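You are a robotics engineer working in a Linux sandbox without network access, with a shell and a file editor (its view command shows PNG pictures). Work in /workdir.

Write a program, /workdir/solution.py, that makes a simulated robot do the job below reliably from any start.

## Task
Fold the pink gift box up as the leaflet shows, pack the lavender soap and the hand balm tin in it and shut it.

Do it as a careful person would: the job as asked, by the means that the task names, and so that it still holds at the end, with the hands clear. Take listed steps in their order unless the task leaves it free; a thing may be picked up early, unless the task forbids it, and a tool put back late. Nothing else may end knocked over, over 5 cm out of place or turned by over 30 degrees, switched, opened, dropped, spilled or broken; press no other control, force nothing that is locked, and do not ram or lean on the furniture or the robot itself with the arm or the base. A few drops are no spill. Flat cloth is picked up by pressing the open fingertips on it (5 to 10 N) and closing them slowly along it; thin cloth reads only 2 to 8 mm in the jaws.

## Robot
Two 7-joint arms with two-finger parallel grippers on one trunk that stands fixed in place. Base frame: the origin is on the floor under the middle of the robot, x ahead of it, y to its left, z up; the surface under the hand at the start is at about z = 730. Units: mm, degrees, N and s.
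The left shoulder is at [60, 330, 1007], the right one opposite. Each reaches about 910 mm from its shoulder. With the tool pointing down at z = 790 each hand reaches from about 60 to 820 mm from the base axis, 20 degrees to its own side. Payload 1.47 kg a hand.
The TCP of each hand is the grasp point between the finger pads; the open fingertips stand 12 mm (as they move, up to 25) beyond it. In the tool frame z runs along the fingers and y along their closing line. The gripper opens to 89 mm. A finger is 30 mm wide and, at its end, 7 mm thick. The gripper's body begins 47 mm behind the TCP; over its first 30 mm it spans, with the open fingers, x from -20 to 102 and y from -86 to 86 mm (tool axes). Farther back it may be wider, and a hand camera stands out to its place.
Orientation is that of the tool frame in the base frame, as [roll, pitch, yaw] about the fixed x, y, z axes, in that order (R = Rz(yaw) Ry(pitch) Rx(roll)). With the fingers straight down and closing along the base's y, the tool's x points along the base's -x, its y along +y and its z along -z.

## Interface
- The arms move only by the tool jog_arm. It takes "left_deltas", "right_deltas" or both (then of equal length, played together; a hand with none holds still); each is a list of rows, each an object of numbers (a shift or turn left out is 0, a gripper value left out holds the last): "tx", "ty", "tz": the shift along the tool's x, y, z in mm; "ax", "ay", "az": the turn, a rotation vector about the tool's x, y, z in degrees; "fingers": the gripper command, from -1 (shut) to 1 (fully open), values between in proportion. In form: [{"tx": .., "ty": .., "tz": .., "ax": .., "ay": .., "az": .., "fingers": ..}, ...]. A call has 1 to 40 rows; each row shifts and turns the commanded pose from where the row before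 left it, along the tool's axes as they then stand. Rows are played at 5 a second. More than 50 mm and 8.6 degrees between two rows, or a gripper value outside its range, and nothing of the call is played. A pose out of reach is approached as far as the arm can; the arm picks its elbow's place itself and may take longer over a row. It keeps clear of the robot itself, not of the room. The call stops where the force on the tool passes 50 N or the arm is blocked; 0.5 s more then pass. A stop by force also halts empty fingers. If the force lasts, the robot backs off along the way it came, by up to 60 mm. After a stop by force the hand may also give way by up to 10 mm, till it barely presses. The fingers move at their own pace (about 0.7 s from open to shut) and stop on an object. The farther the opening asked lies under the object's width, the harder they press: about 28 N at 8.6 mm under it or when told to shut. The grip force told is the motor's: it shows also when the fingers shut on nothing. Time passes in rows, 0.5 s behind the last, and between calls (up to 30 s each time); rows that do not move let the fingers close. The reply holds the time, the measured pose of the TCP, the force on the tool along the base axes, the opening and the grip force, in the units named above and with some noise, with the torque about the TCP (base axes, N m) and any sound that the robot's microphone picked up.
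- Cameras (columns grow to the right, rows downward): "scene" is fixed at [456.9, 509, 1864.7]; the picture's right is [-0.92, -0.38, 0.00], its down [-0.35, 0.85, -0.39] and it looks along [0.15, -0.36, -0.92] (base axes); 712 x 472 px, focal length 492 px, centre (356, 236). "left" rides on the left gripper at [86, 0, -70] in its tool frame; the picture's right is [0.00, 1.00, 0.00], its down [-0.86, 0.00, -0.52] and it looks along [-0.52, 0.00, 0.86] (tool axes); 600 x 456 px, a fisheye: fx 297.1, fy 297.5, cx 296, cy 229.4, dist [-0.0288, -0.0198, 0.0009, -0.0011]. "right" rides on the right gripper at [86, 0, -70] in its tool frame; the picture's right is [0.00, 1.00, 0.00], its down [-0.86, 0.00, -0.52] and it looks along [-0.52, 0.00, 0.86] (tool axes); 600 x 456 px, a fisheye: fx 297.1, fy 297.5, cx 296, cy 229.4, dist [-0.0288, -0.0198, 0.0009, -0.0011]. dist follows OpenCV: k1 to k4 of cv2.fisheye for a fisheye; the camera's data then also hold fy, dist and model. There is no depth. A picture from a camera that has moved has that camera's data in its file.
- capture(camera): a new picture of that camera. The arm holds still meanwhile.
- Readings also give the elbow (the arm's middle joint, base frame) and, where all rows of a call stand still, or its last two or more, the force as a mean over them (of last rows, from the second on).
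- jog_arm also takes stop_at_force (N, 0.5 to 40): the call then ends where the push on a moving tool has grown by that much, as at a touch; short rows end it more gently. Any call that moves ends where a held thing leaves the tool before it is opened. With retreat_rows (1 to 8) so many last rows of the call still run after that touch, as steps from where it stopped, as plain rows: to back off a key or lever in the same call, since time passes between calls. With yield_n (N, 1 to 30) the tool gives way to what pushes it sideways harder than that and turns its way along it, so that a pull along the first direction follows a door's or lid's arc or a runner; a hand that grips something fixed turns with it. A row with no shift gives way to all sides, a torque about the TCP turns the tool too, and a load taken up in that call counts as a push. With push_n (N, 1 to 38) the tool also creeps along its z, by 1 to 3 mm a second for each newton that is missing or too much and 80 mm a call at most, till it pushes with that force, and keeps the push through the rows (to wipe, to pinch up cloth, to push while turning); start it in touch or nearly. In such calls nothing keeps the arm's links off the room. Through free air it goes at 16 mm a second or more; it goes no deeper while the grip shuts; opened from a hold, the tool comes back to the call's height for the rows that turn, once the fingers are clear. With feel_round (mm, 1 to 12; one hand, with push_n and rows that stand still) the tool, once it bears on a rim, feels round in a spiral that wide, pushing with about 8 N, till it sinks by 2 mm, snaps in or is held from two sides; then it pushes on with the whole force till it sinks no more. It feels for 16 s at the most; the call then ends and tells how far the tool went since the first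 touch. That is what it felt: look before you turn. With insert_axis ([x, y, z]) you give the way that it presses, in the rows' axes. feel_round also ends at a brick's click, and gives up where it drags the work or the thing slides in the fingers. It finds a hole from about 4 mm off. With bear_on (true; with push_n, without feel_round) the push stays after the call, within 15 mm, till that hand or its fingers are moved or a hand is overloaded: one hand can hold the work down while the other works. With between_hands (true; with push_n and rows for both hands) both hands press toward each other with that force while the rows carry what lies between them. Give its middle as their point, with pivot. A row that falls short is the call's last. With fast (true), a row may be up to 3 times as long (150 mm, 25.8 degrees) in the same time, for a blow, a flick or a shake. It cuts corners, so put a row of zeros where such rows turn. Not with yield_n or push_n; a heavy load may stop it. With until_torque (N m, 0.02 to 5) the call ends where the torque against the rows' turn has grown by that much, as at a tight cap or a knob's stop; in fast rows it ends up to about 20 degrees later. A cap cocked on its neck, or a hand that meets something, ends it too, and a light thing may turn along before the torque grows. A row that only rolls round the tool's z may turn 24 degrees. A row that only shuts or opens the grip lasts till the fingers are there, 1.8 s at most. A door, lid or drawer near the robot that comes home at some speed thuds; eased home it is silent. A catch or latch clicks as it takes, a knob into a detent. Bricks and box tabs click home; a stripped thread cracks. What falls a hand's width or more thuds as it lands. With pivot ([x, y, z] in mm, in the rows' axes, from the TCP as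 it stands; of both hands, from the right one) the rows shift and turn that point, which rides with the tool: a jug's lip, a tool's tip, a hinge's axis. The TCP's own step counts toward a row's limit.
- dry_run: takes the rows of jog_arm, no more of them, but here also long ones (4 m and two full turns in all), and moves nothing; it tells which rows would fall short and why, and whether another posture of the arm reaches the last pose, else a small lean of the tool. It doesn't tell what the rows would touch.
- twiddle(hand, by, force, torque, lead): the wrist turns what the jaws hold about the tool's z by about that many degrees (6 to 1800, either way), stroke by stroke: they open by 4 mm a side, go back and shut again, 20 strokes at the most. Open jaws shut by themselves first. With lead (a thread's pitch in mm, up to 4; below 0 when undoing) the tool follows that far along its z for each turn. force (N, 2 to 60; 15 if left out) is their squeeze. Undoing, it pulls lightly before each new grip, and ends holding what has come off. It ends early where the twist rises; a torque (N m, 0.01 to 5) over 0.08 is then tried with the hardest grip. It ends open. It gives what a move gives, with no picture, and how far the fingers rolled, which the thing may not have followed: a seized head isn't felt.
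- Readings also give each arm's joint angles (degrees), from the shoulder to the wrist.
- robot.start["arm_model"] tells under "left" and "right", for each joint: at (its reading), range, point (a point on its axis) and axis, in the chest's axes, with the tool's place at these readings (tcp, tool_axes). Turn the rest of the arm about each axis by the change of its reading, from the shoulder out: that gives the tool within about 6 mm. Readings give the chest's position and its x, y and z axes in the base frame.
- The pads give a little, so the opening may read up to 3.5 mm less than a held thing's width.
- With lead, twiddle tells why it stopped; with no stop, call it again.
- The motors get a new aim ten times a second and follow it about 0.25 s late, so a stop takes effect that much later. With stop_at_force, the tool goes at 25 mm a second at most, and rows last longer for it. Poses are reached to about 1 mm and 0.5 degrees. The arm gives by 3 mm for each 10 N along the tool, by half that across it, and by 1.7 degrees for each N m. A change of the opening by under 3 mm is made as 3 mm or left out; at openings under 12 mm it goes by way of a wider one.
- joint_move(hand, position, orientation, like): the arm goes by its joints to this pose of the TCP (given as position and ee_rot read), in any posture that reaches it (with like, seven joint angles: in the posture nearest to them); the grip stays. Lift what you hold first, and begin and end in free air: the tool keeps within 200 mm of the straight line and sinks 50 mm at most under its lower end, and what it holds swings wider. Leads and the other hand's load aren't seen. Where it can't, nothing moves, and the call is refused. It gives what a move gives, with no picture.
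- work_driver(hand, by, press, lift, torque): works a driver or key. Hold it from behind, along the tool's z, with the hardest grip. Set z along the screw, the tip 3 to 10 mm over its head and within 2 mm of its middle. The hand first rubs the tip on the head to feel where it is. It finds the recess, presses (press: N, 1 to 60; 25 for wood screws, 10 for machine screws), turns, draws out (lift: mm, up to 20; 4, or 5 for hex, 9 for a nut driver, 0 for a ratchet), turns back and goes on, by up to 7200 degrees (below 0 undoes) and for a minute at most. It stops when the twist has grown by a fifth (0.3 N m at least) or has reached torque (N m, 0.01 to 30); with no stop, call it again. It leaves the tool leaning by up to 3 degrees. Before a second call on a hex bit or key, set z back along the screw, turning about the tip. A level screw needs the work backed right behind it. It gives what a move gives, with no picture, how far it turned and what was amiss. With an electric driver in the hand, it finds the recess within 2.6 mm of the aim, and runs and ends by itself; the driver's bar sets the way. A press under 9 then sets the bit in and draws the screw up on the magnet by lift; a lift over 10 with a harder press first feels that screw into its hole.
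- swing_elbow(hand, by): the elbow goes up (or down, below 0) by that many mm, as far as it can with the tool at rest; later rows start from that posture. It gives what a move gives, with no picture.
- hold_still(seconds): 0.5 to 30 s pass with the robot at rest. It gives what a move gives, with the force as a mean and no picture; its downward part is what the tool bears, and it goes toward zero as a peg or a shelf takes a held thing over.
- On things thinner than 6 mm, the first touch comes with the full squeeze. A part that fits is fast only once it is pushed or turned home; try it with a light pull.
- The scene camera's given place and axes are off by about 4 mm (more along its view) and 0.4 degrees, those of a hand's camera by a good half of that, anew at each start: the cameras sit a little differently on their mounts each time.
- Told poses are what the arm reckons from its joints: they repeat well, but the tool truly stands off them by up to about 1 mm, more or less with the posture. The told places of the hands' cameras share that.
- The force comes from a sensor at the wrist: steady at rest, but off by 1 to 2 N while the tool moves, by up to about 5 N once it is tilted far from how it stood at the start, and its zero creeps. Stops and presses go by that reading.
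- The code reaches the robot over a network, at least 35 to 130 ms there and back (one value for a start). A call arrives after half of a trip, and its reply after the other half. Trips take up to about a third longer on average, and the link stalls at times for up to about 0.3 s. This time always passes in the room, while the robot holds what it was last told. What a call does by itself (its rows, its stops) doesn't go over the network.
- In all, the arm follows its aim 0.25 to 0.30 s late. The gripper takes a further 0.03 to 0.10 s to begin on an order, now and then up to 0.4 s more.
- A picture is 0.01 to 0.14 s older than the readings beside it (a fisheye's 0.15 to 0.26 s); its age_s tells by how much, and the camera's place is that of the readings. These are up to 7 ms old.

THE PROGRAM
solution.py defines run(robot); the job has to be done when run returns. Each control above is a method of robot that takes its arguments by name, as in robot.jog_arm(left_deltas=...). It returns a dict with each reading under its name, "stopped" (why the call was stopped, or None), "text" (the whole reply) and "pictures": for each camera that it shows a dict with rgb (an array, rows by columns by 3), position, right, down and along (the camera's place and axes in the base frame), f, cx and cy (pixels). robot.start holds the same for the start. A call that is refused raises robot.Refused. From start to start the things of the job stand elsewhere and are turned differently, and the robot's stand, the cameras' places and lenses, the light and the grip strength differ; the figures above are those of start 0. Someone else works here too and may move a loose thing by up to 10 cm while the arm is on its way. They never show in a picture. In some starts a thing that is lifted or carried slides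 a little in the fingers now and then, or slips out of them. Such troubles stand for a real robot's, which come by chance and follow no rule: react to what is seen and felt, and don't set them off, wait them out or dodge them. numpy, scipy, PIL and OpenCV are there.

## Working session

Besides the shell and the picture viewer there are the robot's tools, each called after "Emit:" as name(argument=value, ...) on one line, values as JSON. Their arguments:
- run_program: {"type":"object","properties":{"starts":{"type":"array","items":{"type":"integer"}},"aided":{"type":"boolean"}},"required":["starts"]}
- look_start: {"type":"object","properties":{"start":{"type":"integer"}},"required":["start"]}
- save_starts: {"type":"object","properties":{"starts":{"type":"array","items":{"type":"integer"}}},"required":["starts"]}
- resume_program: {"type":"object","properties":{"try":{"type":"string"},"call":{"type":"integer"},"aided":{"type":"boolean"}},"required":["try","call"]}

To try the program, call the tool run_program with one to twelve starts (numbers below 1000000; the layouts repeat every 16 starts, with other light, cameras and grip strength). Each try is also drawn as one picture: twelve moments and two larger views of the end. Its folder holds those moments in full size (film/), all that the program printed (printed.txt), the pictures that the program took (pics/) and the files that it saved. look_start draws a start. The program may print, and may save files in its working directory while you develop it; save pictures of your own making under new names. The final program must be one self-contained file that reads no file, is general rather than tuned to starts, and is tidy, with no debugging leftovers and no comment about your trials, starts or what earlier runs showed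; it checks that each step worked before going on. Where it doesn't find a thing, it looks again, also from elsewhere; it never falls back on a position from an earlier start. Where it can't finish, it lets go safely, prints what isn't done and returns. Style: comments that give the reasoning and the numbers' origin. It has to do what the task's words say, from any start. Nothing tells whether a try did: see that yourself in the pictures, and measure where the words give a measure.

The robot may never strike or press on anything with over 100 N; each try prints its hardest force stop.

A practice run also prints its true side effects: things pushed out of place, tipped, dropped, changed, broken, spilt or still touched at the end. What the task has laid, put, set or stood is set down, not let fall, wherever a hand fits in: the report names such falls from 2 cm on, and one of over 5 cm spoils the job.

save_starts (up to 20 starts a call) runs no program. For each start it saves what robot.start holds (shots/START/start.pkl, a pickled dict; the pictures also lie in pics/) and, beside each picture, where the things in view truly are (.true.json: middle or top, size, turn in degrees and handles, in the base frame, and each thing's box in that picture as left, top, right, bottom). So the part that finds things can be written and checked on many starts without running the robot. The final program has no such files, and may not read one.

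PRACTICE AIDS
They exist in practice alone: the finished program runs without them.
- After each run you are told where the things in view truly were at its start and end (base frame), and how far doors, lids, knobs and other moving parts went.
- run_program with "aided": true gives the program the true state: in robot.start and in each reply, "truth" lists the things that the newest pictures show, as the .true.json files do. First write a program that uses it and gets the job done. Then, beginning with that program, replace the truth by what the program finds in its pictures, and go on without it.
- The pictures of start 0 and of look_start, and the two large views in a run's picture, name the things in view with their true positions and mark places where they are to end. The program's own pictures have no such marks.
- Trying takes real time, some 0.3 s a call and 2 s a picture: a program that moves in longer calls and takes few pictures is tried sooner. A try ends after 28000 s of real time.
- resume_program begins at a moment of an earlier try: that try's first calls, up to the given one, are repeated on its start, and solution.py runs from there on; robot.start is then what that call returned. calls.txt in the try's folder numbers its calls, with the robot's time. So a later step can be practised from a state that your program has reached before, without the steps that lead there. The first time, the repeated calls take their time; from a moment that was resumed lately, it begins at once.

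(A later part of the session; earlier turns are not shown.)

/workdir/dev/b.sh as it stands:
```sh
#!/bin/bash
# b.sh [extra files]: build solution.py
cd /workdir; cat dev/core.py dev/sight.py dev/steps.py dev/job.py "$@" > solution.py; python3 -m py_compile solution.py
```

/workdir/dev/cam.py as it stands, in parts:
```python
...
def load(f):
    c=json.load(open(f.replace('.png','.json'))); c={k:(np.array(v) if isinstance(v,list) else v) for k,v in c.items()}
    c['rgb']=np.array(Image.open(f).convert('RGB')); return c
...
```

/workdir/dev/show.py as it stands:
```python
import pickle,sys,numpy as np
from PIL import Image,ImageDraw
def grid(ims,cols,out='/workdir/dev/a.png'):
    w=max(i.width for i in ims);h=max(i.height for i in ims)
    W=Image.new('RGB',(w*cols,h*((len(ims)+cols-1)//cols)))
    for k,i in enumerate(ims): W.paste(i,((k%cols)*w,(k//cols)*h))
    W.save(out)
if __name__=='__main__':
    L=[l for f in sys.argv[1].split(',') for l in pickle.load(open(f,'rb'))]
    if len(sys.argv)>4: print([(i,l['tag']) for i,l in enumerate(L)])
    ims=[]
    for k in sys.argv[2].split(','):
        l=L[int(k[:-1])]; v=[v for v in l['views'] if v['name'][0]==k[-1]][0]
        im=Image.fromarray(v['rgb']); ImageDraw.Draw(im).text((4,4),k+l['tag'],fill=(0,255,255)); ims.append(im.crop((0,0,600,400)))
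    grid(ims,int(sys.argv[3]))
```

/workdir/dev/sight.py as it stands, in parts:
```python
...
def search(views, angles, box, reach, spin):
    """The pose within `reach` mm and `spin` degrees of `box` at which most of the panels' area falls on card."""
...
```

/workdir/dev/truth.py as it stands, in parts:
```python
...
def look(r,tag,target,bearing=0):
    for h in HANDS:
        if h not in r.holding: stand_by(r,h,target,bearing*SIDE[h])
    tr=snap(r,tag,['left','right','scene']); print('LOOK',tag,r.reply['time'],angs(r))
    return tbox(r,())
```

```bash
cd /workdir; grep -h "SEE\|roll_side\|shut_lid" runs/051_start12/spy.txt | cut -c1-150; cat > dev/lk.py <<'E'
import pickle,sys
from show import *
# lk.py run:look[l|r] ... cols
ims=[]
for a in sys.argv[1:-1]:
    r,k=a.split(':'); l=pickle.load(open(f'/workdir/runs/{r}/look_{int(k.rstrip("lr"))}.pkl','rb'))
    for v in l['views']:
        if k[-1] not in 'lr' or v['name'][0]==k[-1]:
            im=Image.fromarray(v['rgb']); ImageDraw.Draw(im).text((4,4),a+l['tag'],fill=(0,255,255)); ims.append(im.crop((0,0,600,400)))
grid(ims,int(sys.argv[-1]))
E
cd dev; n=$(ls ../runs/051_start12/look_*.pkl | wc -l); python3 lk.py 051_start12:$((n-1)) 2
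```

```text
2 466.2 roll_side:817 achieve l[565 170 805] F[0 1 0] o70.3    t-=58
3 469.2 roll_side:818 achieve l[564  79 805] F[0 1 0] o70.8    o-=81 fe-=89 be-=88
4 470.7 roll_side:820 achieve l[565  78 806] F[ 0  2 -1] o55.9    o-=90 be-=90
5 472.2 roll_side:820 achieve l[565  76 799] F[0 1 0] o55.9    o-=83 be-=88
6 473.6 roll_side:820 achieve l[565  75 792] F[0 1 0] o46.8    t-=68 i-=49
7 475.6 roll_side:820 achieve l[565  76 782] F[0 0 0] o34.8    t-=74 i-=68 o-=88
8 477.6 roll_side:820 achieve l[564  80 777] F[0 0 0] o21.6    i-=74 t-=89
9 479.1 roll_side:820 achieve l[564  81 777] F[ 0 -3  1] o15.1 r[610 -41 782] F[ 0  4 -1] o1.9    pink[558   2 731  90   0] i-=78 o-=89
10 480.0 roll_side:821 achieve l[565  82 777] F[ 0 -5  4] o14.8 r[610 -41 782] F[ 0  5 -2] o1.9    i-=81
11 481.1 roll_side:823 achieve l[565  84 777] F[ 0 -1  4] o6.5 r[610 -42 782] F[ 0  4 -1] o1.9    i-=107 t-=74
12 483.0 roll_side:825 achieve l[565  84 776] F[0 0 0] o21.6 r[611 -43 782] F[0 1 0] o1.9    pink[558   0 731  90   0] i-=97 t-=82
13 484.0 roll_side:828 achieve l[564  86 844] F[ 0  0 -1] o21.6   
  SEE look 0 [ 562.     2.  -179.8] err [4.  2.  0.2] q=0.92 o-=87/89
  SEE look 1 [560.5  -1.2 179.8] err [ 2.5 -1.2 -0.2] q=0.88
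  SEE confirm 2 [560.6  -1.9 179.5] err [ 2.6 -1.9 -0.5] q=0.86
  SEE look 3 [ 559.5   -1.1 -179.8] err [ 1.8 -1.1 -0. ] q=0.89
  SEE confirm 4 [ 559.6   -0.6 -179.6] err [ 1.6 -0.6  0.4] q=0.80
  SEE look 5 [558.   -1.  179.6] err [ 1.7 -1.  -0.2] q=0.92
  SEE lavender soap None [573.0, 451.0, 739.0]
  SEE lavender soap (array([575., 448.]), 0) [573.0, 451.0, 739.0]
  SEE lavender soap (array([570., 451.]), 0) [573.0, 451.0, 739.0]
  SEE look 9 [558.5  -1.  179.5] err [ 2.2 -1.  -0.3] q=0.92
  SEE lavender soap (array([562.5,  26. ]), 0) [562.0, 29.0, 741.0]
  SEE hand balm tin None [652.0, -449.0, 739.0]
  SEE hand balm tin (array([ 651., -450.]), 0) [652.0, -449.0, 739.0]
  SEE hand balm tin (array([ 651., -451.]), 0) [652.0, -449.0, 739.0]
  SEE look 14 [559.7  -2.3 178.5] err [ 1.7 -0.6 -0.4] q=0.93
  SEE hand balm tin (array([561.7, -33.3]), 0) [562.0, -32.0, 741.0]
  SEE confirm 16 [560.3  -2.5 178.3] err [ 2.3 -0.7 -0.6] q=0.89
  SEE look 17 [561.   -1.5 178.8] err [ 1.8  0.5 -0.2] q=0.84
  SEE look 18 [561.   -1.6 178.5] err [ 1.2  0.4 -0.2] q=0.85 tuck=63/62 w-=92/89
  SEE look 19 [561.8  -2.5 178.8] err [ 2.1 -0.4  0.1] q=0.93
  SEE confirm 20 [561.7  -2.9 178.9] err [ 1.6 -1.   0. ] q=0.70
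  SEE look 21 [564.   -3.8 179.4] err [ 2.2 -1.8  0.4] q=0.73
  SEE look 22 [561.6  -4.6 178.8] err [-0.2 -2.6 -0.1] q=0.83 tuck=61/62 w+=92/90
  SEE look 23 [561.6  -3.  178.7] err [-0.1 -1.  -0.3] q=0.95
161 719.7 come_over:491 shut_lid r[ 521   -2 1010] F[0 0 0] o45.6   
162 720.5 shut_lid:775 achieve r[ 521   -2 1001] F[0 1 0] o45.6   
163 720.5 confirm:885 shut_lid   
164 720.5 confirm:885 shut_lid   
  SEE confirm 24 [561.2  -3.4 178.8] err [-0.6 -1.4 -0.2] q=0.93
165 722.0 shut_lid:777 achieve r[521  -2 956] F[0 1 0] o45.6   
166 723.8 shut_lid:779 achieve r[521  -2 928] F[0 0 0] o45.6    tuck=74 lid=1
167 725.3 shut_lid:779 achieve r[522  -2 913] F[0 1 1] o46.0    tuck=95
168 727.2 shut_lid:779 achieve r[545  -2 898] F[0 1 1] o45.6    tuck=101 lid=12 back=91
169 728.8 shut_lid:779 achieve r[558  -3 882] F[0 0 1] o45.6    tuck=108 lid=21
170 730.3 shut_lid:779 achieve r[566  -3 868] F[0 1 4] o46.8    tuck=111 lid=30
171 731.6 shut_lid:779 achieve r[570  -3 855] F[1 1 3] o46.4    tuck=116 lid=40
172 732.6 shut_lid:779 achieve r[572  -3 850] F[1 1 5] o46.8    lid=46
173 733.7 shut_lid:779 achieve r[574  -3 845] F[1 1 5] o47.2    tuck=118 lid=53
174 734.6 shut_lid:779 achieve r[576  -3 842] F[1 1 5] o46.8    lid=57
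175 735.4 shut_lid:779 achieve r[577  -3 839] F[1 0 4] o46.8    lid=60
176 736.3 shut_lid:779 achieve r[581  -3 837] F[1 1 4] o46.8    lid=64 tuck=113
177 737.4 shut_lid:779 achieve r[584  -3 830] F[-2  0  2] o52.0    lave[563  34 741 179   0] lid=71 tuck=104
178 738.4 shut_lid:779 achieve r[586  -3 825] F[1 1 2] o51.6    lid=78 tuck=100
179 739.5 shut_lid:779 achieve r[590  -3 819] F[-1  1  2] o58.0    pink[565  -2 731  90   0] lave[567  35 741 180   0] hand[567 -32 741 -96   0] lid=8
180 740.6 shut_lid:779 achieve r[590  -3 813] F[-1  0  4] o58.0    lid=91 tuck=88
181 749.2 shut_lid:780 achieve r[590  -3 813] F[-1  0  4] o58.0   
182 751.5 shut_lid:781 achieve r[590  -3 851] F[0 1 0] o57.6   
  SEE look 25 [564.7  -2.9 179.7] err [-0.3 -0.9 -0.3] q=0.85 lid=87/91
```

View /workdir/dev/a.png

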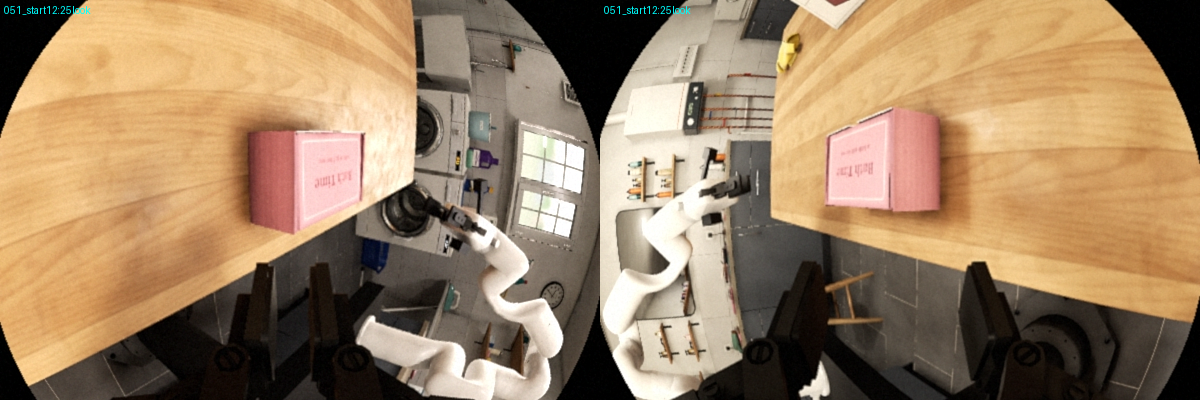

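```bash
cd /workdir; dev/b.sh dev/debug.py
```

```text
(no output)
```

Emit:
run_program(starts=[16,17,19,20,21,22,24,25], aided=true)

```text
start 16: the program ran to its end; ended at 707 s after 425 calls; force stops 0; side effects: none; picture: runs/052_start16/film.png
truly, at the start (base frame, mm): pink gift box middle [594.0, 81.0, 731.0], turned -114.0 degrees; lavender soap middle [651.0, 395.0, 739.0], turned -95.0 degrees; pink gift box inside top [597.0, 79.0, 732.0], turned -114.0 degrees; hand balm tin middle [649.0, -275.0, 739.0], turned -105.0 degrees; pink gift box left front ear middle [564.0, 210.0, 731.0], turned to -0.0 degrees (shut 90.0, open 0.0); pink gift box right inner wall middle [519.0, -86.0, 731.0], turned to -0.0 degrees (shut 90.0, open 0.0); pink gift box left inner wall middle [669.0, 248.0, 731.0], turned to -0.0 degrees (shut 90.0, open 0.0); pink gift box left wall top middle [655.0, 218.0, 731.0], turned to -0.0 degrees (shut 90.0, open 0.0); pink gift box right wall top middle [532.0, -56.0, 731.0], turned to -0.0 degrees (shut 90.0, open 0.0); pink gift box left outer wall middle [642.0, 188.0, 731.0], turned to -0.0 degrees (shut 90.0, open 0.0); pink gift box right outer wall middle [546.0, -26.0, 731.0], turned to -0.0 degrees (shut 90.0, open 0.0); pink gift box right back ear middle [623.0, -49.0, 731.0], turned to 0.0 degrees (shut 90.0, open 0.0); pink gift box front wall middle [519.0, 114.0, 731.0], turned to 0.0 degrees (shut 90.0, open 0.0); pink gift box right front ear middle [477.0, 17.0, 731.0], turned to -0.0 degrees (shut 90.0, open 0.0); pink gift box right lid wing middle [701.0, -78.0, 731.0], turned to 0.0 degrees (shut 90.0, open 0.0); pink gift box left back ear middle [710.0, 144.0, 731.0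], turned to 0.0 degrees (shut 90.0, open 0.0)
truly, at the end (base frame, mm): pink gift box right wall top middle [563.0, 85.0, 793.0], turned to 87.9 degrees (shut 90.0, open 0.0); pink gift box left wall top middle [563.0, -83.0, 793.0], turned to 87.8 degrees (shut 90.0, open 0.0); pink gift box right outer wall middle [563.0, 87.0, 762.0], turned to 89.6 degrees (shut 90.0, open 0.0); pink gift box right inner wall middle [563.0, 82.0, 763.0], turned to 91.4 degrees (shut 90.0, open 0.0); pink gift box left outer wall middle [563.0, -85.0, 762.0], turned to 89.6 degrees (shut 90.0, open 0.0); pink gift box left lid wing middle [563.0, -77.0, 768.0], turned to 89.1 degrees (shut 90.0, open 0.0); pink gift box left inner wall middle [563.0, -80.0, 763.0], turned to 91.5 degrees (shut 90.0, open 0.0); pink gift box lid middle [563.0, 1.0, 791.0], turned to 91.1 degrees (shut 90.0, open 0.0); pink gift box back wall middle [513.0, 1.0, 762.0], turned to 91.2 degrees (shut 90.0, open 0.0); pink gift box front wall middle [614.0, 1.0, 762.0], turned to 89.2 degrees (shut 90.0, open 0.0)
truly, parts that move: pink gift box left front ear turns from 90 (shut) to 0 (open) degrees: -0 at the start, -27.7 to 149.1 on the way, 89.4 at the end; pink gift box right inner wall turns from 90 (shut) to 0 (open) degrees: -0 at the start, -0 to 105.9 on the way, 91.4 at the end; pink gift box left inner wall turns from 90 (shut) to 0 (open) degrees: -0 at the start, -0 to 105.6 on the way, 91.5 at the end; pink gift box left wall top turns from 90 (shut) to 0 (open) degrees: -0 at the start, -0.1 to 100.6 on the way, 87.8 at the end; pink gift box right wall top turns from 90 (shut) to 0 (open) degrees: -0 at the start, -0.3 to 100.7 on the way, 87.9 at the end; pink gift box left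 outer wall turns from 90 (shut) to 0 (open) degrees: -0 at the start, -0 to 90.4 on the way, 89.6 at the end; pink gift box right outer wall turns from 90 (shut) to 0 (open) degrees: -0 at the start, -0.1 to 90.4 on the way, 89.6 at the end; pink gift box right back ear turns from 90 (shut) to 0 (open) degrees: 0 at the start, -22.7 to 155.4 on the way, 89.5 at the end
The box is folded, packed and shut.
peaks {'drag': 11, 'press': 15, 'fold_front': 14, 'overfold': 13, 'fold_back': 14} end front=90 fe-=90 fe+=89 back=91 be-=90 be+=89 o-=90 i+=92 t+=88 o+=90 i-=92 t-=88 tuck=88 lid=91 w-=90 w+=89

start 17: the program ran to its end; ended at 746 s after 446 calls; force stops 0; side effects: none; picture: runs/052_start17/film.png
truly, at the start (base frame, mm): pink gift box middle [563.0, 119.0, 731.0], turned -47.0 degrees; lavender soap middle [601.0, 386.0, 739.0], turned 116.0 degrees; pink gift box inside top [566.0, 121.0, 732.0], turned -47.0 degrees; hand balm tin middle [569.0, -231.0, 739.0], turned -98.0 degrees; pink gift box right front ear middle [575.0, -13.0, 731.0], turned to -0.0 degrees (shut 90.0, open 0.0); pink gift box front wall middle [503.0, 64.0, 731.0], turned to 0.0 degrees (shut 90.0, open 0.0); pink gift box left inner wall middle [439.0, 253.0, 731.0], turned to -0.0 degrees (shut 90.0, open 0.0); pink gift box left wall top middle [461.0, 229.0, 731.0], turned to -0.0 degrees (shut 90.0, open 0.0); pink gift box left back ear middle [550.0, 251.0, 731.0], turned to 0.0 degrees (shut 90.0, open 0.0); pink gift box left outer wall middle [484.0, 205.0, 731.0], turned to -0.0 degrees (shut 90.0, open 0.0); pink gift box left lid wing middle [615.0, 304.0, 731.0], turned to 0.0 degrees (shut 90.0, open 0.0); pink gift box right outer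 wall middle [642.0, 33.0, 731.0], turned to -0.0 degrees (shut 90.0, open 0.0); pink gift box right wall top middle [664.0, 8.0, 731.0], turned to -0.0 degrees (shut 90.0, open 0.0); pink gift box left front ear middle [432.0, 142.0, 731.0], turned to -0.0 degrees (shut 90.0, open 0.0); pink gift box right inner wall middle [686.0, -16.0, 731.0], turned to -0.0 degrees (shut 90.0, open 0.0); pink gift box back wall middle [623.0, 174.0, 731.0], turned to -0.0 degrees (shut 90.0, open 0.0)
truly, at the end (base frame, mm): pink gift box right wall top middle [526.0, 83.0, 793.0], turned to 87.2 degrees (shut 90.0, open 0.0); pink gift box left wall top middle [527.0, -84.0, 793.0], turned to 88.2 degrees (shut 90.0, open 0.0); pink gift box right outer wall middle [526.0, 86.0, 762.0], turned to 89.6 degrees (shut 90.0, open 0.0); pink gift box left outer wall middle [527.0, -87.0, 762.0], turned to 89.6 degrees (shut 90.0, open 0.0); pink gift box right inner wall middle [526.0, 80.0, 763.0], turned to 92.1 degrees (shut 90.0, open 0.0); pink gift box left lid wing middle [527.0, -78.0, 768.0], turned to 89.5 degrees (shut 90.0, open 0.0); pink gift box left inner wall middle [527.0, -81.0, 763.0], turned to 91.1 degrees (shut 90.0, open 0.0); pink gift box lid middle [527.0, 0.0, 791.0], turned to 91.1 degrees (shut 90.0, open 0.0); pink gift box back wall middle [476.0, -1.0, 762.0], turned to 91.2 degrees (shut 90.0, open 0.0); pink gift box front wall middle [578.0, 0.0, 762.0], turned to 89.2 degrees (shut 90.0, open 0.0); gift box leaflet middle [928.0, 122.0, 863.0], turned -99.0 degrees
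truly, parts that move: pink gift box right front ear turns from 90 (shut) to 0 (open) degrees: -0 at the start, -23 to 149.4 on the way, 89.5 at the end; pink gift box front wall turns from 90 (shut) to 0 (open) degrees: 0 at the start, 0 to 147.6 on the way, 89.2 at the end; pink gift box left inner wall turns from 90 (shut) to 0 (open) degrees: -0 at the start, -0 to 96 on the way, 91.1 at the end; pink gift box left wall top turns from 90 (shut) to 0 (open) degrees: -0 at the start, -0 to 101.6 on the way, 88.2 at the end; pink gift box left back ear turns from 90 (shut) to 0 (open) degrees: 0 at the start, -21.3 to 154.7 on the way, 89.5 at the end; pink gift box left outer wall turns from 90 (shut) to 0 (open) degrees: -0 at the start, -0 to 90.4 on the way, 89.6 at the end; pink gift box left lid wing turns from 90 (shut) to 0 (open) degrees: 0 at the start, -1.5 to 157.2 on the way, 89.5 at the end; pink gift box right outer wall turns from 90 (shut) to 0 (open) degrees: -0 at the start, -0 to 90.4 on the way, 89.6 at the end
moving the lavender soap aside: the lavender soap slipped from the left hand
packing the hand balm tin: the hand balm tin slipped from the right hand
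The box is folded, packed and shut.
peaks {'drag': 12, 'press': 15, 'fold_front': 15, 'overfold': 15, 'fold_back': 14} end front=89 fe-=89 fe+=90 back=91 be-=89 be+=90 o-=90 i+=91 t+=87 o+=90 i-=92 t-=87 tuck=88 lid=91 w-=88 w+=90

start 19: the program ran to its end; ended at 752 s after 482 calls; force stops 0; side effects: none; picture: runs/052_start19/film.png
truly, at the start (base frame, mm): pink gift box middle [559.0, 38.0, 731.0], turned -56.0 degrees; lavender soap middle [585.0, 292.0, 739.0], turned 168.0 degrees; pink gift box inside top [562.0, 40.0, 732.0], turned -56.0 degrees; hand balm tin middle [622.0, -317.0, 739.0], turned -83.0 degrees; pink gift box left inner wall middle [458.0, 190.0, 731.0], turned to -0.0 degrees (shut 90.0, open 0.0); pink gift box left wall top middle [476.0, 163.0, 731.0], turned to -0.0 degrees (shut 90.0, open 0.0); pink gift box left outer wall middle [494.0, 135.0, 731.0], turned to -0.0 degrees (shut 90.0, open 0.0); pink gift box left front ear middle [434.0, 81.0, 731.0], turned to -0.0 degrees (shut 90.0, open 0.0); pink gift box left back ear middle [567.0, 170.0, 731.0], turned to 0.0 degrees (shut 90.0, open 0.0); pink gift box right front ear middle [551.0, -95.0, 731.0], turned to -0.0 degrees (shut 90.0, open 0.0); pink gift box front wall middle [491.0, -7.0, 731.0], turned to 0.0 degrees (shut 90.0, open 0.0); pink gift box left lid wing middle [639.0, 212.0, 731.0], turned to 0.0 degrees (shut 90.0, open 0.0); pink gift box back wall middle [627.0, 83.0, 731.0], turned to -0.0 degrees (shut 90.0, open 0.0); pink gift box right outer wall middle [624.0, -59.0, 731.0], turned to -0.0 degrees (shut 90.0, open 0.0); pink gift box right wall top middle [642.0, -87.0, 731.0], turned to -0.0 degrees (shut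 90.0, open 0.0); pink gift box right inner wall middle [660.0, -114.0, 731.0], turned to -0.0 degrees (shut 90.0, open 0.0)
truly, at the end (base frame, mm): pink gift box right wall top middle [526.0, 82.0, 793.0], turned to 87.9 degrees (shut 90.0, open 0.0); pink gift box left wall top middle [524.0, -86.0, 793.0], turned to 88.2 degrees (shut 90.0, open 0.0); pink gift box right outer wall middle [526.0, 84.0, 762.0], turned to 89.6 degrees (shut 90.0, open 0.0); pink gift box right inner wall middle [526.0, 79.0, 763.0], turned to 91.4 degrees (shut 90.0, open 0.0); pink gift box left outer wall middle [524.0, -88.0, 762.0], turned to 89.6 degrees (shut 90.0, open 0.0); pink gift box left lid wing middle [524.0, -80.0, 768.0], turned to 89.1 degrees (shut 90.0, open 0.0); pink gift box left inner wall middle [524.0, -83.0, 763.0], turned to 91.1 degrees (shut 90.0, open 0.0); pink gift box lid middle [525.0, -2.0, 791.0], turned to 91.2 degrees (shut 90.0, open 0.0); pink gift box back wall middle [475.0, -1.0, 762.0], turned to 91.2 degrees (shut 90.0, open 0.0); pink gift box front wall middle [577.0, -2.0, 762.0], turned to 89.2 degrees (shut 90.0, open 0.0)
truly, parts that move: pink gift box left inner wall turns from 90 (shut) to 0 (open) degrees: -0 at the start, -0 to 96.3 on the way, 91.1 at the end; pink gift box left wall top turns from 90 (shut) to 0 (open) degrees: -0 at the start, -0.1 to 100.6 on the way, 88.2 at the end; pink gift box left outer wall turns from 90 (shut) to 0 (open) degrees: -0 at the start, -0 to 90.4 on the way, 89.6 at the end; pink gift box left front ear turns from 90 (shut) to 0 (open) degrees: -0 at the start, -21.3 to 150 on the way, 89.4 at the end; pink gift box left back ear turns from 90 (shut) to 0 (open) degrees: 0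 at the start, -16.5 to 154.4 on the way, 89.5 at the end; pink gift box right front ear turns from 90 (shut) to 0 (open) degrees: -0 at the start, -21.3 to 150.7 on the way, 89.5 at the end; pink gift box front wall turns from 90 (shut) to 0 (open) degrees: 0 at the start, 0 to 147 on the way, 89.2 at the end; pink gift box left lid wing turns from 90 (shut) to 0 (open) degrees: 0 at the start, 0 to 154.4 on the way, 89.1 at the end
packing the lavender soap: the lavender soap slipped from the left hand
packing the hand balm tin: the hand balm tin slipped from the right hand
The box is folded, packed and shut.
peaks {'drag': 14, 'press': 14, 'fold_front': 14, 'overfold': 14, 'fold_back': 14} end front=89 fe-=90 fe+=89 back=91 be-=90 be+=89 o-=90 i+=91 t+=88 o+=90 i-=93 t-=86 tuck=88 lid=91 w-=90 w+=88

start 20: the program ran to its end; ended at 679 s after 425 calls; force stops 0; side effects: none; picture: runs/052_start20/film.png
truly, at the start (base frame, mm): pink gift box middle [492.0, -113.0, 731.0], turned -50.0 degrees; lavender soap middle [589.0, 306.0, 739.0], turned -43.0 degrees; pink gift box inside top [496.0, -110.0, 732.0], turned -50.0 degrees; hand balm tin middle [572.0, -386.0, 739.0], turned -67.0 degrees; pink gift box right front ear middle [499.0, -245.0, 731.0], turned to -0.0 degrees (shut 90.0, open 0.0); pink gift box front wall middle [430.0, -165.0, 731.0], turned to 0.0 degrees (shut 90.0, open 0.0); pink gift box right outer wall middle [567.0, -202.0, 731.0], turned to -0.0 degrees (shut 90.0, open 0.0); pink gift box left lid wing middle [554.0, 69.0, 731.0], turned to 0.0 degrees (shut 90.0, open 0.0); pink gift box left back ear middle [486.0, 20.0, 731.0], turned to 0.0 degrees (shut 90.0, open 0.0); pink gift box right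 wall top middle [589.0, -228.0, 731.0], turned to -0.0 degrees (shut 90.0, open 0.0); pink gift box left front ear middle [363.0, -83.0, 731.0], turned to -0.0 degrees (shut 90.0, open 0.0); pink gift box right inner wall middle [610.0, -253.0, 731.0], turned to -0.0 degrees (shut 90.0, open 0.0); pink gift box left wall top middle [396.0, 3.0, 731.0], turned to -0.0 degrees (shut 90.0, open 0.0); pink gift box left outer wall middle [417.0, -23.0, 731.0], turned to -0.0 degrees (shut 90.0, open 0.0); pink gift box left inner wall middle [375.0, 28.0, 731.0], turned to -0.0 degrees (shut 90.0, open 0.0); pink gift box lid middle [618.0, -8.0, 731.0], turned to -0.0 degrees (shut 90.0, open 0.0)
truly, at the end (base frame, mm): pink gift box right wall top middle [516.0, 84.0, 793.0], turned to 88.3 degrees (shut 90.0, open 0.0); pink gift box left wall top middle [516.0, -84.0, 793.0], turned to 88.2 degrees (shut 90.0, open 0.0); pink gift box right outer wall middle [516.0, 86.0, 762.0], turned to 89.6 degrees (shut 90.0, open 0.0); pink gift box left outer wall middle [516.0, -86.0, 762.0], turned to 89.6 degrees (shut 90.0, open 0.0); pink gift box right inner wall middle [516.0, 81.0, 763.0], turned to 91.0 degrees (shut 90.0, open 0.0); pink gift box left inner wall middle [516.0, -81.0, 763.0], turned to 91.1 degrees (shut 90.0, open 0.0); pink gift box lid middle [516.0, 0.0, 791.0], turned to 91.1 degrees (shut 90.0, open 0.0); pink gift box back wall middle [466.0, 0.0, 762.0], turned to 91.2 degrees (shut 90.0, open 0.0); pink gift box front wall middle [568.0, 0.0, 762.0], turned to 89.2 degrees (shut 90.0, open 0.0)
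truly, parts that move: pink gift box right front ear turns from 90 (shut) to 0 (open) degrees: -0 at the start, -14.5 to 149.4 on the way, 89.4 at the end; pink gift box front wall turns from 90 (shut) to 0 (open) degrees: 0 at the start, 0 to 145.1 on the way, 89.2 at the end; pink gift box right outer wall turns from 90 (shut) to 0 (open) degrees: -0 at the start, -0 to 90.4 on the way, 89.6 at the end; pink gift box left lid wing turns from 90 (shut) to 0 (open) degrees: 0 at the start, 0 to 158.6 on the way, 90.8 at the end; pink gift box left back ear turns from 90 (shut) to 0 (open) degrees: 0 at the start, -13.2 to 156.2 on the way, 89.5 at the end; pink gift box right wall top turns from 90 (shut) to 0 (open) degrees: -0 at the start, -0.2 to 99.9 on the way, 88.3 at the end; pink gift box left front ear turns from 90 (shut) to 0 (open) degrees: -0 at the start, -14.5 to 150.4 on the way, 89.4 at the end; pink gift box right inner wall turns from 90 (shut) to 0 (open) degrees: -0 at the start, -0 to 95.9 on the way, 91 at the end
The box is folded, packed and shut.
peaks {'drag': 12, 'press': 14, 'fold_front': 14, 'overfold': 15, 'fold_back': 12} end front=90 fe-=90 fe+=90 back=91 be-=90 be+=90 o-=90 i+=92 t+=88 o+=90 i-=92 t-=87 tuck=88 lid=91 w-=92 w+=91

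start 21: the program ran to its end; ended at 666 s after 426 calls; force stops 0; side effects: none; picture: runs/052_start21/film.png
truly, at the start (base frame, mm): pink gift box middle [568.0, 11.0, 731.0], turned -86.0 degrees; lavender soap middle [601.0, 408.0, 739.0], turned 7.0 degrees; pink gift box inside top [572.0, 11.0, 732.0], turned -86.0 degrees; hand balm tin middle [562.0, -248.0, 739.0], turned -109.0 degrees; pink gift box right front ear middle [496.0, -100.0, 731.0], turned to -0.0 degrees (shut 90.0, open 0.0); pink gift box right wall top middle [579.0, -139.0, 731.0], turned to -0.0 degrees (shut 90.0, open 0.0); pink gift box right inner wall middle [581.0, -172.0, 731.0], turned to -0.0 degrees (shut 90.0, open 0.0); pink gift box right outer wall middle [577.0, -106.0, 731.0], turned to -0.0 degrees (shut 90.0, open 0.0); pink gift box front wall middle [487.0, 5.0, 731.0], turned to 0.0 degrees (shut 90.0, open 0.0); pink gift box right back ear middle [656.0, -89.0, 731.0], turned to 0.0 degrees (shut 90.0, open 0.0); pink gift box left front ear middle [481.0, 111.0, 731.0], turned to -0.0 degrees (shut 90.0, open 0.0); pink gift box left inner wall middle [556.0, 193.0, 731.0], turned to -0.0 degrees (shut 90.0, open 0.0); pink gift box left wall top middle [558.0, 161.0, 731.0], turned to -0.0 degrees (shut 90.0, open 0.0); pink gift box left outer wall middle [560.0, 128.0, 731.0], turned to -0.0 degrees (shut 90.0, open 0.0); pink gift box back wall middle [650.0, 16.0, 731.0], turned to -0.0 degrees (shut 90.0, open 0.0); pink gift box right lid wing middle [739.0, -78.0, 731.0], turned to 0.0 degrees (shut 90.0, open 0.0)
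truly, at the end (base frame, mm): pink gift box right wall top middle [529.0, 81.0, 793.0], turned to 88.1 degrees (shut 90.0, open 0.0); pink gift box left wall top middle [527.0, -86.0, 793.0], turned to 88.1 degrees (shut 90.0, open 0.0); pink gift box right outer wall middle [529.0, 84.0, 762.0], turned to 89.6 degrees (shut 90.0, open 0.0); pink gift box left outer wall middle [527.0, -88.0, 762.0], turned to 89.6 degrees (shut 90.0, open 0.0); pink gift box right inner wall middle [529.0, 79.0, 763.0], turned to 91.3 degrees (shut 90.0, open 0.0); pink gift box left inner wall middle [527.0, -83.0, 763.0], turned to 91.2 degrees (shut 90.0, open 0.0); pink gift box lid middle [528.0, -2.0, 791.0], turned to 91.1 degrees (shut 90.0, open 0.0); pink gift box back wall middle [477.0, -2.0, 762.0], turned to 91.2 degrees (shut 90.0, open 0.0); pink gift box tuck flap middle [577.0, -3.0, 761.0], turned to 88.5 degrees (shut 90.0, open 0.0); pink gift box front wall middle [579.0, -3.0, 762.0], turned to 89.2 degrees (shut 90.0, open 0.0)
truly, parts that move: pink gift box right front ear turns from 90 (shut) to 0 (open) degrees: -0 at the start, -26.7 to 149.3 on the way, 89.4 at the end; pink gift box right wall top turns from 90 (shut) to 0 (open) degrees: -0 at the start, -0.3 to 100.1 on the way, 88.1 at the end; pink gift box right inner wall turns from 90 (shut) to 0 (open) degrees: -0 at the start, -0 to 104 on the way, 91.3 at the end; pink gift box right outer wall turns from 90 (shut) to 0 (open) degrees: -0 at the start, -0.2 to 90.4 on the way, 89.6 at the end; pink gift box front wall turns from 90 (shut) to 0 (open) degrees: 0 at the start, 0 to 148.9 on the way, 89.2 at the end; pink gift box right back ear turns from 90 (shut) to 0 (open) degrees: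 0 at the start, -23 to 154.2 on the way, 89.5 at the end; pink gift box left front ear turns from 90 (shut) to 0 (open) degrees: -0 at the start, -26.7 to 149.1 on the way, 89.4 at the end; pink gift box left inner wall turns from 90 (shut) to 0 (open) degrees: -0 at the start, -0 to 95.7 on the way, 91.2 at the end
The box is folded, packed and shut.
peaks {'drag': 9, 'press': 15, 'fold_front': 14, 'overfold': 13, 'fold_back': 14} end front=90 fe-=89 fe+=90 back=91 be-=89 be+=90 o-=90 i+=91 t+=88 o+=90 i-=91 t-=88 tuck=88 lid=91 w-=89 w+=89

start 22: the program ran to its end; ended at 692 s after 426 calls; force stops 0; side effects: none; picture: runs/052_start22/film.png
truly, at the start (base frame, mm): pink gift box middle [535.0, -73.0, 731.0], turned -63.0 degrees; lavender soap middle [622.0, 237.0, 739.0], turned 21.0 degrees; pink gift box inside top [539.0, -71.0, 732.0], turned -63.0 degrees; hand balm tin middle [633.0, -356.0, 739.0], turned -103.0 degrees; pink gift box right front ear middle [512.0, -204.0, 731.0], turned to -0.0 degrees (shut 90.0, open 0.0); pink gift box right wall top middle [604.0, -206.0, 731.0], turned to -0.0 degrees (shut 90.0, open 0.0); pink gift box right inner wall middle [619.0, -235.0, 731.0], turned to -0.0 degrees (shut 90.0, open 0.0); pink gift box front wall middle [463.0, -110.0, 731.0], turned to 0.0 degrees (shut 90.0, open 0.0); pink gift box right outer wall middle [589.0, -177.0, 731.0], turned to -0.0 degrees (shut 90.0, open 0.0); pink gift box right back ear middle [655.0, -130.0, 731.0], turned to 0.0 degrees (shut 90.0, open 0.0); pink gift box left front ear middle [415.0, -16.0, 731.0], turned to -0.0 degrees (shut 90.0, open 0.0); pink gift box back wall middle [608.0, -35.0, 731.0], turned to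 -0.0 degrees (shut 90.0, open 0.0); pink gift box left outer wall middle [481.0, 31.0, 731.0], turned to -0.0 degrees (shut 90.0, open 0.0)
truly, at the end (base frame, mm): pink gift box right wall top middle [523.0, 82.0, 793.0], turned to 88.2 degrees (shut 90.0, open 0.0); pink gift box left wall top middle [524.0, -85.0, 793.0], turned to 88.0 degrees (shut 90.0, open 0.0); pink gift box right outer wall middle [523.0, 85.0, 762.0], turned to 89.6 degrees (shut 90.0, open 0.0); pink gift box left outer wall middle [524.0, -87.0, 762.0], turned to 89.6 degrees (shut 90.0, open 0.0); pink gift box right lid wing middle [523.0, 76.0, 768.0], turned to 89.1 degrees (shut 90.0, open 0.0); pink gift box right inner wall middle [523.0, 79.0, 763.0], turned to 91.2 degrees (shut 90.0, open 0.0); pink gift box left inner wall middle [524.0, -82.0, 763.0], turned to 91.3 degrees (shut 90.0, open 0.0); pink gift box lid middle [523.0, -1.0, 791.0], turned to 91.1 degrees (shut 90.0, open 0.0); pink gift box back wall middle [473.0, -2.0, 762.0], turned to 91.2 degrees (shut 90.0, open 0.0); pink gift box front wall middle [575.0, -1.0, 762.0], turned to 89.2 degrees (shut 90.0, open 0.0)
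truly, parts that move: pink gift box right front ear turns from 90 (shut) to 0 (open) degrees: -0 at the start, -22.4 to 149 on the way, 89.4 at the end; pink gift box right wall top turns from 90 (shut) to 0 (open) degrees: -0 at the start, -0.3 to 100.9 on the way, 88.2 at the end; pink gift box right inner wall turns from 90 (shut) to 0 (open) degrees: -0 at the start, -0 to 103.6 on the way, 91.2 at the end; pink gift box front wall turns from 90 (shut) to 0 (open) degrees: 0 at the start, 0 to 147.4 on the way, 89.2 at the end; pink gift box right outer wall turns from 90 (shut) to 0 (open) degrees: -0 at the start, -0.3 to 90.4 on the way, 89.6 at the end; pink gift box right back ear turns from 90 (shut) to 0 (open) degrees: 0 at the start, -24 to 152.4 on the way, 89.5 at the end; pink gift box left front ear turns from 90 (shut) to 0 (open) degrees: -0 at the start, -22.4 to 152 on the way, 89.4 at the end; pink gift box back wall turns from 90 (shut) to 0 (open) degrees: -0 at the start, -0 to 150.7 on the way, 91.2 at the end
The box is folded, packed and shut.
peaks {'drag': 11, 'press': 15, 'fold_front': 13, 'overfold': 13, 'fold_back': 14} end front=90 fe-=89 fe+=90 back=91 be-=89 be+=90 o-=89 i+=91 t+=88 o+=90 i-=91 t-=88 tuck=88 lid=91 w-=88 w+=90

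start 24: the program ran to its end; ended at 679 s after 423 calls; force stops 0; side effects: none; picture: runs/052_start24/film.png
truly, at the start (base frame, mm): pink gift box middle [499.0, 27.0, 731.0], turned -37.0 degrees; lavender soap middle [556.0, 389.0, 739.0], turned 175.0 degrees; pink gift box inside top [502.0, 31.0, 732.0], turned -37.0 degrees; hand balm tin middle [579.0, -291.0, 739.0], turned -122.0 degrees; pink gift box left lid wing middle [516.0, 219.0, 731.0], turned to 0.0 degrees (shut 90.0, open 0.0); pink gift box left back ear middle [462.0, 155.0, 731.0], turned to 0.0 degrees (shut 90.0, open 0.0); pink gift box lid middle [597.0, 158.0, 731.0], turned to -0.0 degrees (shut 90.0, open 0.0); pink gift box left wall top middle [379.0, 117.0, 731.0], turned to -0.0 degrees (shut 90.0, open 0.0); pink gift box front wall middle [451.0, -38.0, 731.0], turned to 0.0 degrees (shut 90.0, open 0.0); pink gift box left inner wall middle [353.0, 137.0, 731.0], turned to -0.0 degrees (shut 90.0, open 0.0); pink gift box right front ear middle [536.0, -100.0, 731.0], turned to -0.0 degrees (shut 90.0, open 0.0); pink gift box left outer wall middle [406.0, 97.0, 731.0], turned to -0.0 degrees (shut 90.0, open 0.0); pink gift box tuck flap middle [643.0, 220.0, 731.0], turned to -0.0 degrees (shut 90.0, open 0.0); pink gift box back wall middle [548.0, 93.0, 731.0], turned to -0.0 degrees (shut 90.0, open 0.0); pink gift box right outer wall middle [593.0, -42.0, 731.0], turned to -0.0 degrees (shut 90.0, open 0.0); pink gift box left front ear middle [367.0, 26.0, 731.0], turned to -0.0 degrees (shut 90.0, open 0.0)
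truly, at the end (base frame, mm): pink gift box right wall top middle [525.0, 81.0, 793.0], turned to 87.3 degrees (shut 90.0, open 0.0); pink gift box left wall top middle [521.0, -86.0, 793.0], turned to 88.3 degrees (shut 90.0, open 0.0); pink gift box left outer wall middle [521.0, -88.0, 762.0], turned to 89.6 degrees (shut 90.0, open 0.0); pink gift box right outer wall middle [525.0, 84.0, 762.0], turned to 89.6 degrees (shut 90.0, open 0.0); pink gift box left lid wing middle [521.0, -80.0, 768.0], turned to 89.2 degrees (shut 90.0, open 0.0); pink gift box left inner wall middle [521.0, -83.0, 763.0], turned to 91.0 degrees (shut 90.0, open 0.0); pink gift box right inner wall middle [525.0, 79.0, 763.0], turned to 92.0 degrees (shut 90.0, open 0.0); pink gift box lid middle [523.0, -2.0, 791.0], turned to 91.1 degrees (shut 90.0, open 0.0); pink gift box back wall middle [473.0, -1.0, 762.0], turned to 91.2 degrees (shut 90.0, open 0.0); pink gift box front wall middle [575.0, -4.0, 762.0], turned to 89.2 degrees (shut 90.0, open 0.0)
truly, parts that move: pink gift box left lid wing turns from 90 (shut) to 0 (open) degrees: 0 at the start, -1.3 to 156.8 on the way, 89.2 at the end; pink gift box left back ear turns from 90 (shut) to 0 (open) degrees: 0 at the start, -21.1 to 155.7 on the way, 89.5 at the end; pink gift box lid turns from 90 (shut) to 0 (open) degrees: -0 at the start, -1.2 to 91.1 on the way, 91.1 at the end; pink gift box left wall top turns from 90 (shut) to 0 (open) degrees: -0 at the start, -0.1 to 100.7 on the way, 88.3 at the end; pink gift box front wall turns from 90 (shut) to 0 (open) degrees: 0 at the start, 0 to 146.4 on the way, 89.2 at the end; pink gift box left inner wall turns from 90 (shut) to 0 (open) degrees: -0 at the start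, -0 to 96.4 on the way, 91 at the end; pink gift box right front ear turns from 90 (shut) to 0 (open) degrees: -0 at the start, -19.5 to 151.4 on the way, 89.5 at the end; pink gift box left outer wall turns from 90 (shut) to 0 (open) degrees: -0 at the start, -0 to 90.4 on the way, 89.6 at the end
The box is folded, packed and shut.
peaks {'drag': 14, 'press': 14, 'fold_front': 14, 'overfold': 14, 'fold_back': 14} end front=90 fe-=90 fe+=90 back=91 be-=90 be+=90 o-=90 i+=91 t+=88 o+=90 i-=92 t-=87 tuck=88 lid=91 w-=89 w+=89

start 25: the program ran to its end; ended at 710 s after 444 calls; force stops 0; side effects: none; picture: runs/052_start25/film.png
truly, at the start (base frame, mm): pink gift box middle [591.0, -70.0, 731.0], turned -77.0 degrees; lavender soap middle [671.0, 257.0, 739.0], turned -167.0 degrees; pink gift box inside top [595.0, -69.0, 732.0], turned -77.0 degrees; hand balm tin middle [643.0, -357.0, 739.0], turned -107.0 degrees; pink gift box left inner wall middle [551.0, 109.0, 731.0], turned to -0.0 degrees (shut 90.0, open 0.0); pink gift box left front ear middle [490.0, 16.0, 731.0], turned to -0.0 degrees (shut 90.0, open 0.0); pink gift box left wall top middle [558.0, 77.0, 731.0], turned to -0.0 degrees (shut 90.0, open 0.0); pink gift box left outer wall middle [566.0, 44.0, 731.0], turned to -0.0 degrees (shut 90.0, open 0.0); pink gift box right front ear middle [536.0, -191.0, 731.0], turned to -0.0 degrees (shut 90.0, open 0.0); pink gift box front wall middle [511.0, -88.0, 731.0], turned to 0.0 degrees (shut 90.0, open 0.0); pink gift box left back ear middle [647.0, 51.0, 731.0], turned to 0.0 degrees (shut 90.0, open 0.0); pink gift box right outer wall middle [617.0, -184.0, 731.0], turned to -0.0 degrees (shut 90.0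, open 0.0); pink gift box right wall top middle [624.0, -217.0, 731.0], turned to -0.0 degrees (shut 90.0, open 0.0); pink gift box right inner wall middle [631.0, -248.0, 731.0], turned to -0.0 degrees (shut 90.0, open 0.0); pink gift box back wall middle [671.0, -52.0, 731.0], turned to -0.0 degrees (shut 90.0, open 0.0); pink gift box left lid wing middle [729.0, 64.0, 731.0], turned to 0.0 degrees (shut 90.0, open 0.0)
truly, at the end (base frame, mm): pink gift box right wall top middle [562.0, 84.0, 793.0], turned to 87.9 degrees (shut 90.0, open 0.0); pink gift box left wall top middle [564.0, -83.0, 793.0], turned to 88.2 degrees (shut 90.0, open 0.0); pink gift box right outer wall middle [562.0, 87.0, 762.0], turned to 89.6 degrees (shut 90.0, open 0.0); pink gift box left outer wall middle [564.0, -85.0, 762.0], turned to 89.6 degrees (shut 90.0, open 0.0); pink gift box right lid wing middle [561.0, 78.0, 768.0], turned to 89.7 degrees (shut 90.0, open 0.0); pink gift box right inner wall middle [562.0, 82.0, 763.0], turned to 91.4 degrees (shut 90.0, open 0.0); pink gift box left inner wall middle [564.0, -80.0, 763.0], turned to 91.1 degrees (shut 90.0, open 0.0); pink gift box lid middle [563.0, 1.0, 791.0], turned to 91.4 degrees (shut 90.0, open 0.0); pink gift box back wall middle [513.0, 0.0, 762.0], turned to 91.0 degrees (shut 90.0, open 0.0); pink gift box front wall middle [614.0, 2.0, 762.0], turned to 89.4 degrees (shut 90.0, open 0.0)
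truly, parts that move: pink gift box left inner wall turns from 90 (shut) to 0 (open) degrees: -0 at the start, -0 to 96.3 on the way, 91.1 at the end; pink gift box left front ear turns from 90 (shut) to 0 (open) degrees: -0 at the start, -21.4 to 150.6 on the way, 89.4 at the end; pink gift box left wall top turns from 90 (shut) to 0 (open) degrees: -0 at the start, -0 to 101.1 on the way, 88.2 at the end; pink gift box left outer wall turns from 90 (shut) to 0 (open) degrees: -0 at the start, -0 to 90.4 on the way, 89.6 at the end; pink gift box right front ear turns from 90 (shut) to 0 (open) degrees: -0 at the start, -21.4 to 147.9 on the way, 89.4 at the end; pink gift box front wall turns from 90 (shut) to 0 (open) degrees: 0 at the start, 0 to 147.1 on the way, 89.4 at the end; pink gift box left back ear turns from 90 (shut) to 0 (open) degrees: 0 at the start, -17.7 to 154.2 on the way, 89.5 at the end; pink gift box right outer wall turns from 90 (shut) to 0 (open) degrees: -0 at the start, -0.4 to 90.4 on the way, 89.6 at the end
  MOVED lavender soap [ 573.  450.  740. -180.    0.]->[ 524.  371.  739. -166.    0.] call 308 ['pick:704', 'fetch'] tcp dist 124->24
packing the lavender soap: the lavender soap is not in the jaws
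The box is folded, packed and shut.
peaks {'drag': 10, 'press': 15, 'fold_front': 15, 'overfold': 14, 'fold_back': 15} end front=89 fe-=90 fe+=90 back=91 be-=89 be+=90 o-=90 i+=91 t+=88 o+=90 i-=92 t-=87 tuck=88 lid=91 w-=90 w+=91
```

```bash
cd /workdir; cp solution.py dev/good052.py; for s in 17 19; do grep -B2 -A9 "held thing left" runs/052_start$s/spy.txt | grep -v "watch:\|stand_by" | cut -c1-230; echo; done | grep -v "^--" | head -70
```

```text
18 35.8 pick:706 fetch l[601 380 762] F[0 0 0] o54.1   
19 37.4 pick:707 fetch l[601 380 762] F[0 0 0] o45.9    lave[599 385 740 118   0]
20 39.8 park:723 achieve l[523 449 775] F[0 0 1] o40.9 stopped in row 9 (left hand): the held thing left the tool; the comman   lave[541 434 739 165   0]
21 40.9 back_off:902 achieve l[523 449 775] F[0 0 0] o50.8   
22 42.6 back_off:903 achieve l[534 450 844] F[0 0 0] o50.8   
23 44.3 rise:479 back_off l[ 534  450 1009] F[0 0 0] o50.8   
  SEE look 4 [562.1 118.6  42.6] err [-0.7 -0.2 -0.2] q=0.95
331 552.9 pick:706 fetch r[ 605 -450  763] F[0 0 0] o52.8   
332 554.0 pick:707 fetch r[ 605 -450  763] F[1 0 0] o44.6   
333 557.2 pack:732 achieve r[ 548 -198  798] F[0 0 0] o39.6 stopped in row 14 (right hand): the held thing left the tool; the comm   hand[ 557 -246  739 -100    0]
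334 558.3 back_off:902 achieve r[ 548 -199  798] F[1 0 0] o49.5   
335 560.0 back_off:903 achieve r[ 560 -198  867] F[0 0 0] o49.5   
336 561.7 rise:479 back_off r[ 559 -198 1009] F[0 0 0] o49.5   
  SEE look 43 [ 524.3    0.9 -179.9] err [-0.7  0.2  0.1] q=0.91
340 563.7 achieve:908 put_in   
341 563.7 achieve:908 put_in   

325 508.2 pick:706 fetch l[517 446 763] F[ 0  1 -1] o54.0   
326 509.4 pick:707 fetch l[517 446 763] F[ 0  1 -1] o46.0    lave[ 518  447  740 -180    0]
327 510.8 pack:732 achieve l[526 363 776] F[ 0  0 -1] o40.7 stopped in row 5 (left hand): the held thing left the tool; the comman   lave[520 424 739 175   0]
328 511.8 back_off:902 achieve l[526 363 776] F[0 1 0] o50.9   
329 513.4 back_off:903 achieve l[538 363 844] F[ 0  1 -1] o50.9   
330 515.0 rise:479 back_off l[ 537  363 1009] F[ 1  1 -1] o50.9   
  SEE look 40 [ 521.5   -1.6 -179.9] err [ 0.5 -1.2  0.1] q=0.95
334 517.3 achieve:908 put_in   
335 517.3 achieve:908 put_in   
367 570.1 pick:706 fetch r[ 604 -450  763] F[-1  1 -1] o52.8   
368 571.4 pick:707 fetch r[ 604 -450  763] F[-1  1 -1] o44.5   
369 574.7 pack:732 achieve r[ 545 -202  827] F[-1  0 -1] o39.5 stopped in row 15 (right hand): the held thing left the tool; the comm   hand[ 548 -225  739  -81    0]
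370 575.8 back_off:902 achieve r[ 545 -202  827] F[-1  0 -1] o49.8   
371 577.4 back_off:903 achieve r[ 557 -202  897] F[-1  1 -1] o49.8   
372 578.8 rise:479 back_off r[ 557 -202 1009] F[-1  1 -1] o49.8   
  SEE look 48 [ 521.3   -1.6 -179.9] err [ 0.3 -1.3  0.1] q=0.97
376 580.8 achieve:908 put_in   
377 580.8 achieve:908 put_in   
```

```bash
cd /workdir && cat > dev/stats.py <<'E'
import re,sys,glob,numpy as np,collections
A=collections.defaultdict(list);E=collections.defaultdict(list);P=[];L=[]
for f in sorted(sum((glob.glob(f'/workdir/runs/{r}_*/spy.txt') for r in sys.argv[1:]),[])):
    p=[];last={}
    for l in open(f):
        m=re.search(r'SEE (look|confirm|survey) \d+ \[.*?\] err (\[.*?\]|None) q=(\S+)(.*)',l)
        if m:
            E[m[1]].append([*(np.array(m[2][1:-1].split(),float) if m[2]!='None' else [0,0,0]),float(m[3])])
            for k,a,b in re.findall(r'(\S+)=(-?\d+)/(-?\d+)',m[4]): A[k].append((int(a),int(b)))
        if re.search(r'roll_side',l):
            p.append(max(map(float,re.findall(r' o(\d+\.\d)',l)),default=0))
        m=re.search(r'SEE (lave|hand).*?\(array\(\[(.*?)\]\), (-?\d+)',l)
        if m: last[m[1]]=np.round(np.array(m[2].split(','),float)).astype(int).tolist()+[int(m[3])]
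    print(f.split('/')[3],[b for a,b,c in zip(p,p[1:],p[2:]) if b<a+.5 and c>b+3 and 0<b<20],*last.values())
for k,v in A.items(): v=np.array(v); print(k,len(v),'est',v[:,0].min(),v[:,0].max(),'true',v[:,1].min(),v[:,1].max())
np.set_printoptions(precision=2,suppress=True)
for k,v in E.items(): v=np.array(v); print(k,len(v),'mean',v.mean(0),'sd',v.std(0),'max',np.abs(v).max(0)[:3],'q',np.sort(v[:,3])[:4])
E
python3 dev/stats.py 052
```

```text
052_start16 [6.5, 6.5] [558, 24, 0] [559, -32, 0]
052_start17 [12.9, 6.3, 6.3] [527, 29, 0] [525, -30, 0]
052_start19 [16.0, 6.5, 6.5] [526, 26, 0] [521, -34, 0]
052_start20 [15.6, 6.4, 12.3, 6.4] [517, 28, 0] [516, -29, 0]
052_start21 [16.3, 6.5, 6.5] [525, 24, 0] [525, -34, 0]
052_start22 [6.4, 8.8] [523, 24, 0] [522, -32, 0]
052_start24 [13.6, 6.4, 6.4] [520, 28, 0] [523, -33, 0]
052_start25 [15.1, 6.3, 6.3] [558, 30, 0] [557, -30, 0]
front 8 est 86 89 true 86 89
back 8 est 87 90 true 86 90
fe- 8 est 86 90 true 83 85
be- 8 est 78 90 true 76 88
fe+ 8 est 82 88 true 84 86
be+ 8 est 84 88 true 86 88
o+ 8 est 88 89 true 88 90
o- 8 est 87 88 true 89 90
tuck 16 est 60 63 true 61 62
w- 8 est 90 92 true 88 91
w+ 8 est 90 92 true 88 91
lid 8 est 86 108 true 91 91
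survey 8 mean [-0.27  0.01 -0.08  0.95] sd [0.32 0.6  0.19 0.01] max [0.7 1.2 0.4] q [0.93 0.94 0.94 0.95]
look 229 mean [ 0.1   0.02 -0.06  0.9 ] sd [0.86 0.72 0.24 0.06] max [2.9 2.3 1.1] q [0.67 0.69 0.73 0.73]
confirm 104 mean [ 0.17 -0.18 -0.03  0.83] sd [0.95 0.88 0.25 0.07] max [2.6 3.9 0.7] q [0.61 0.67 0.67 0.68]
```

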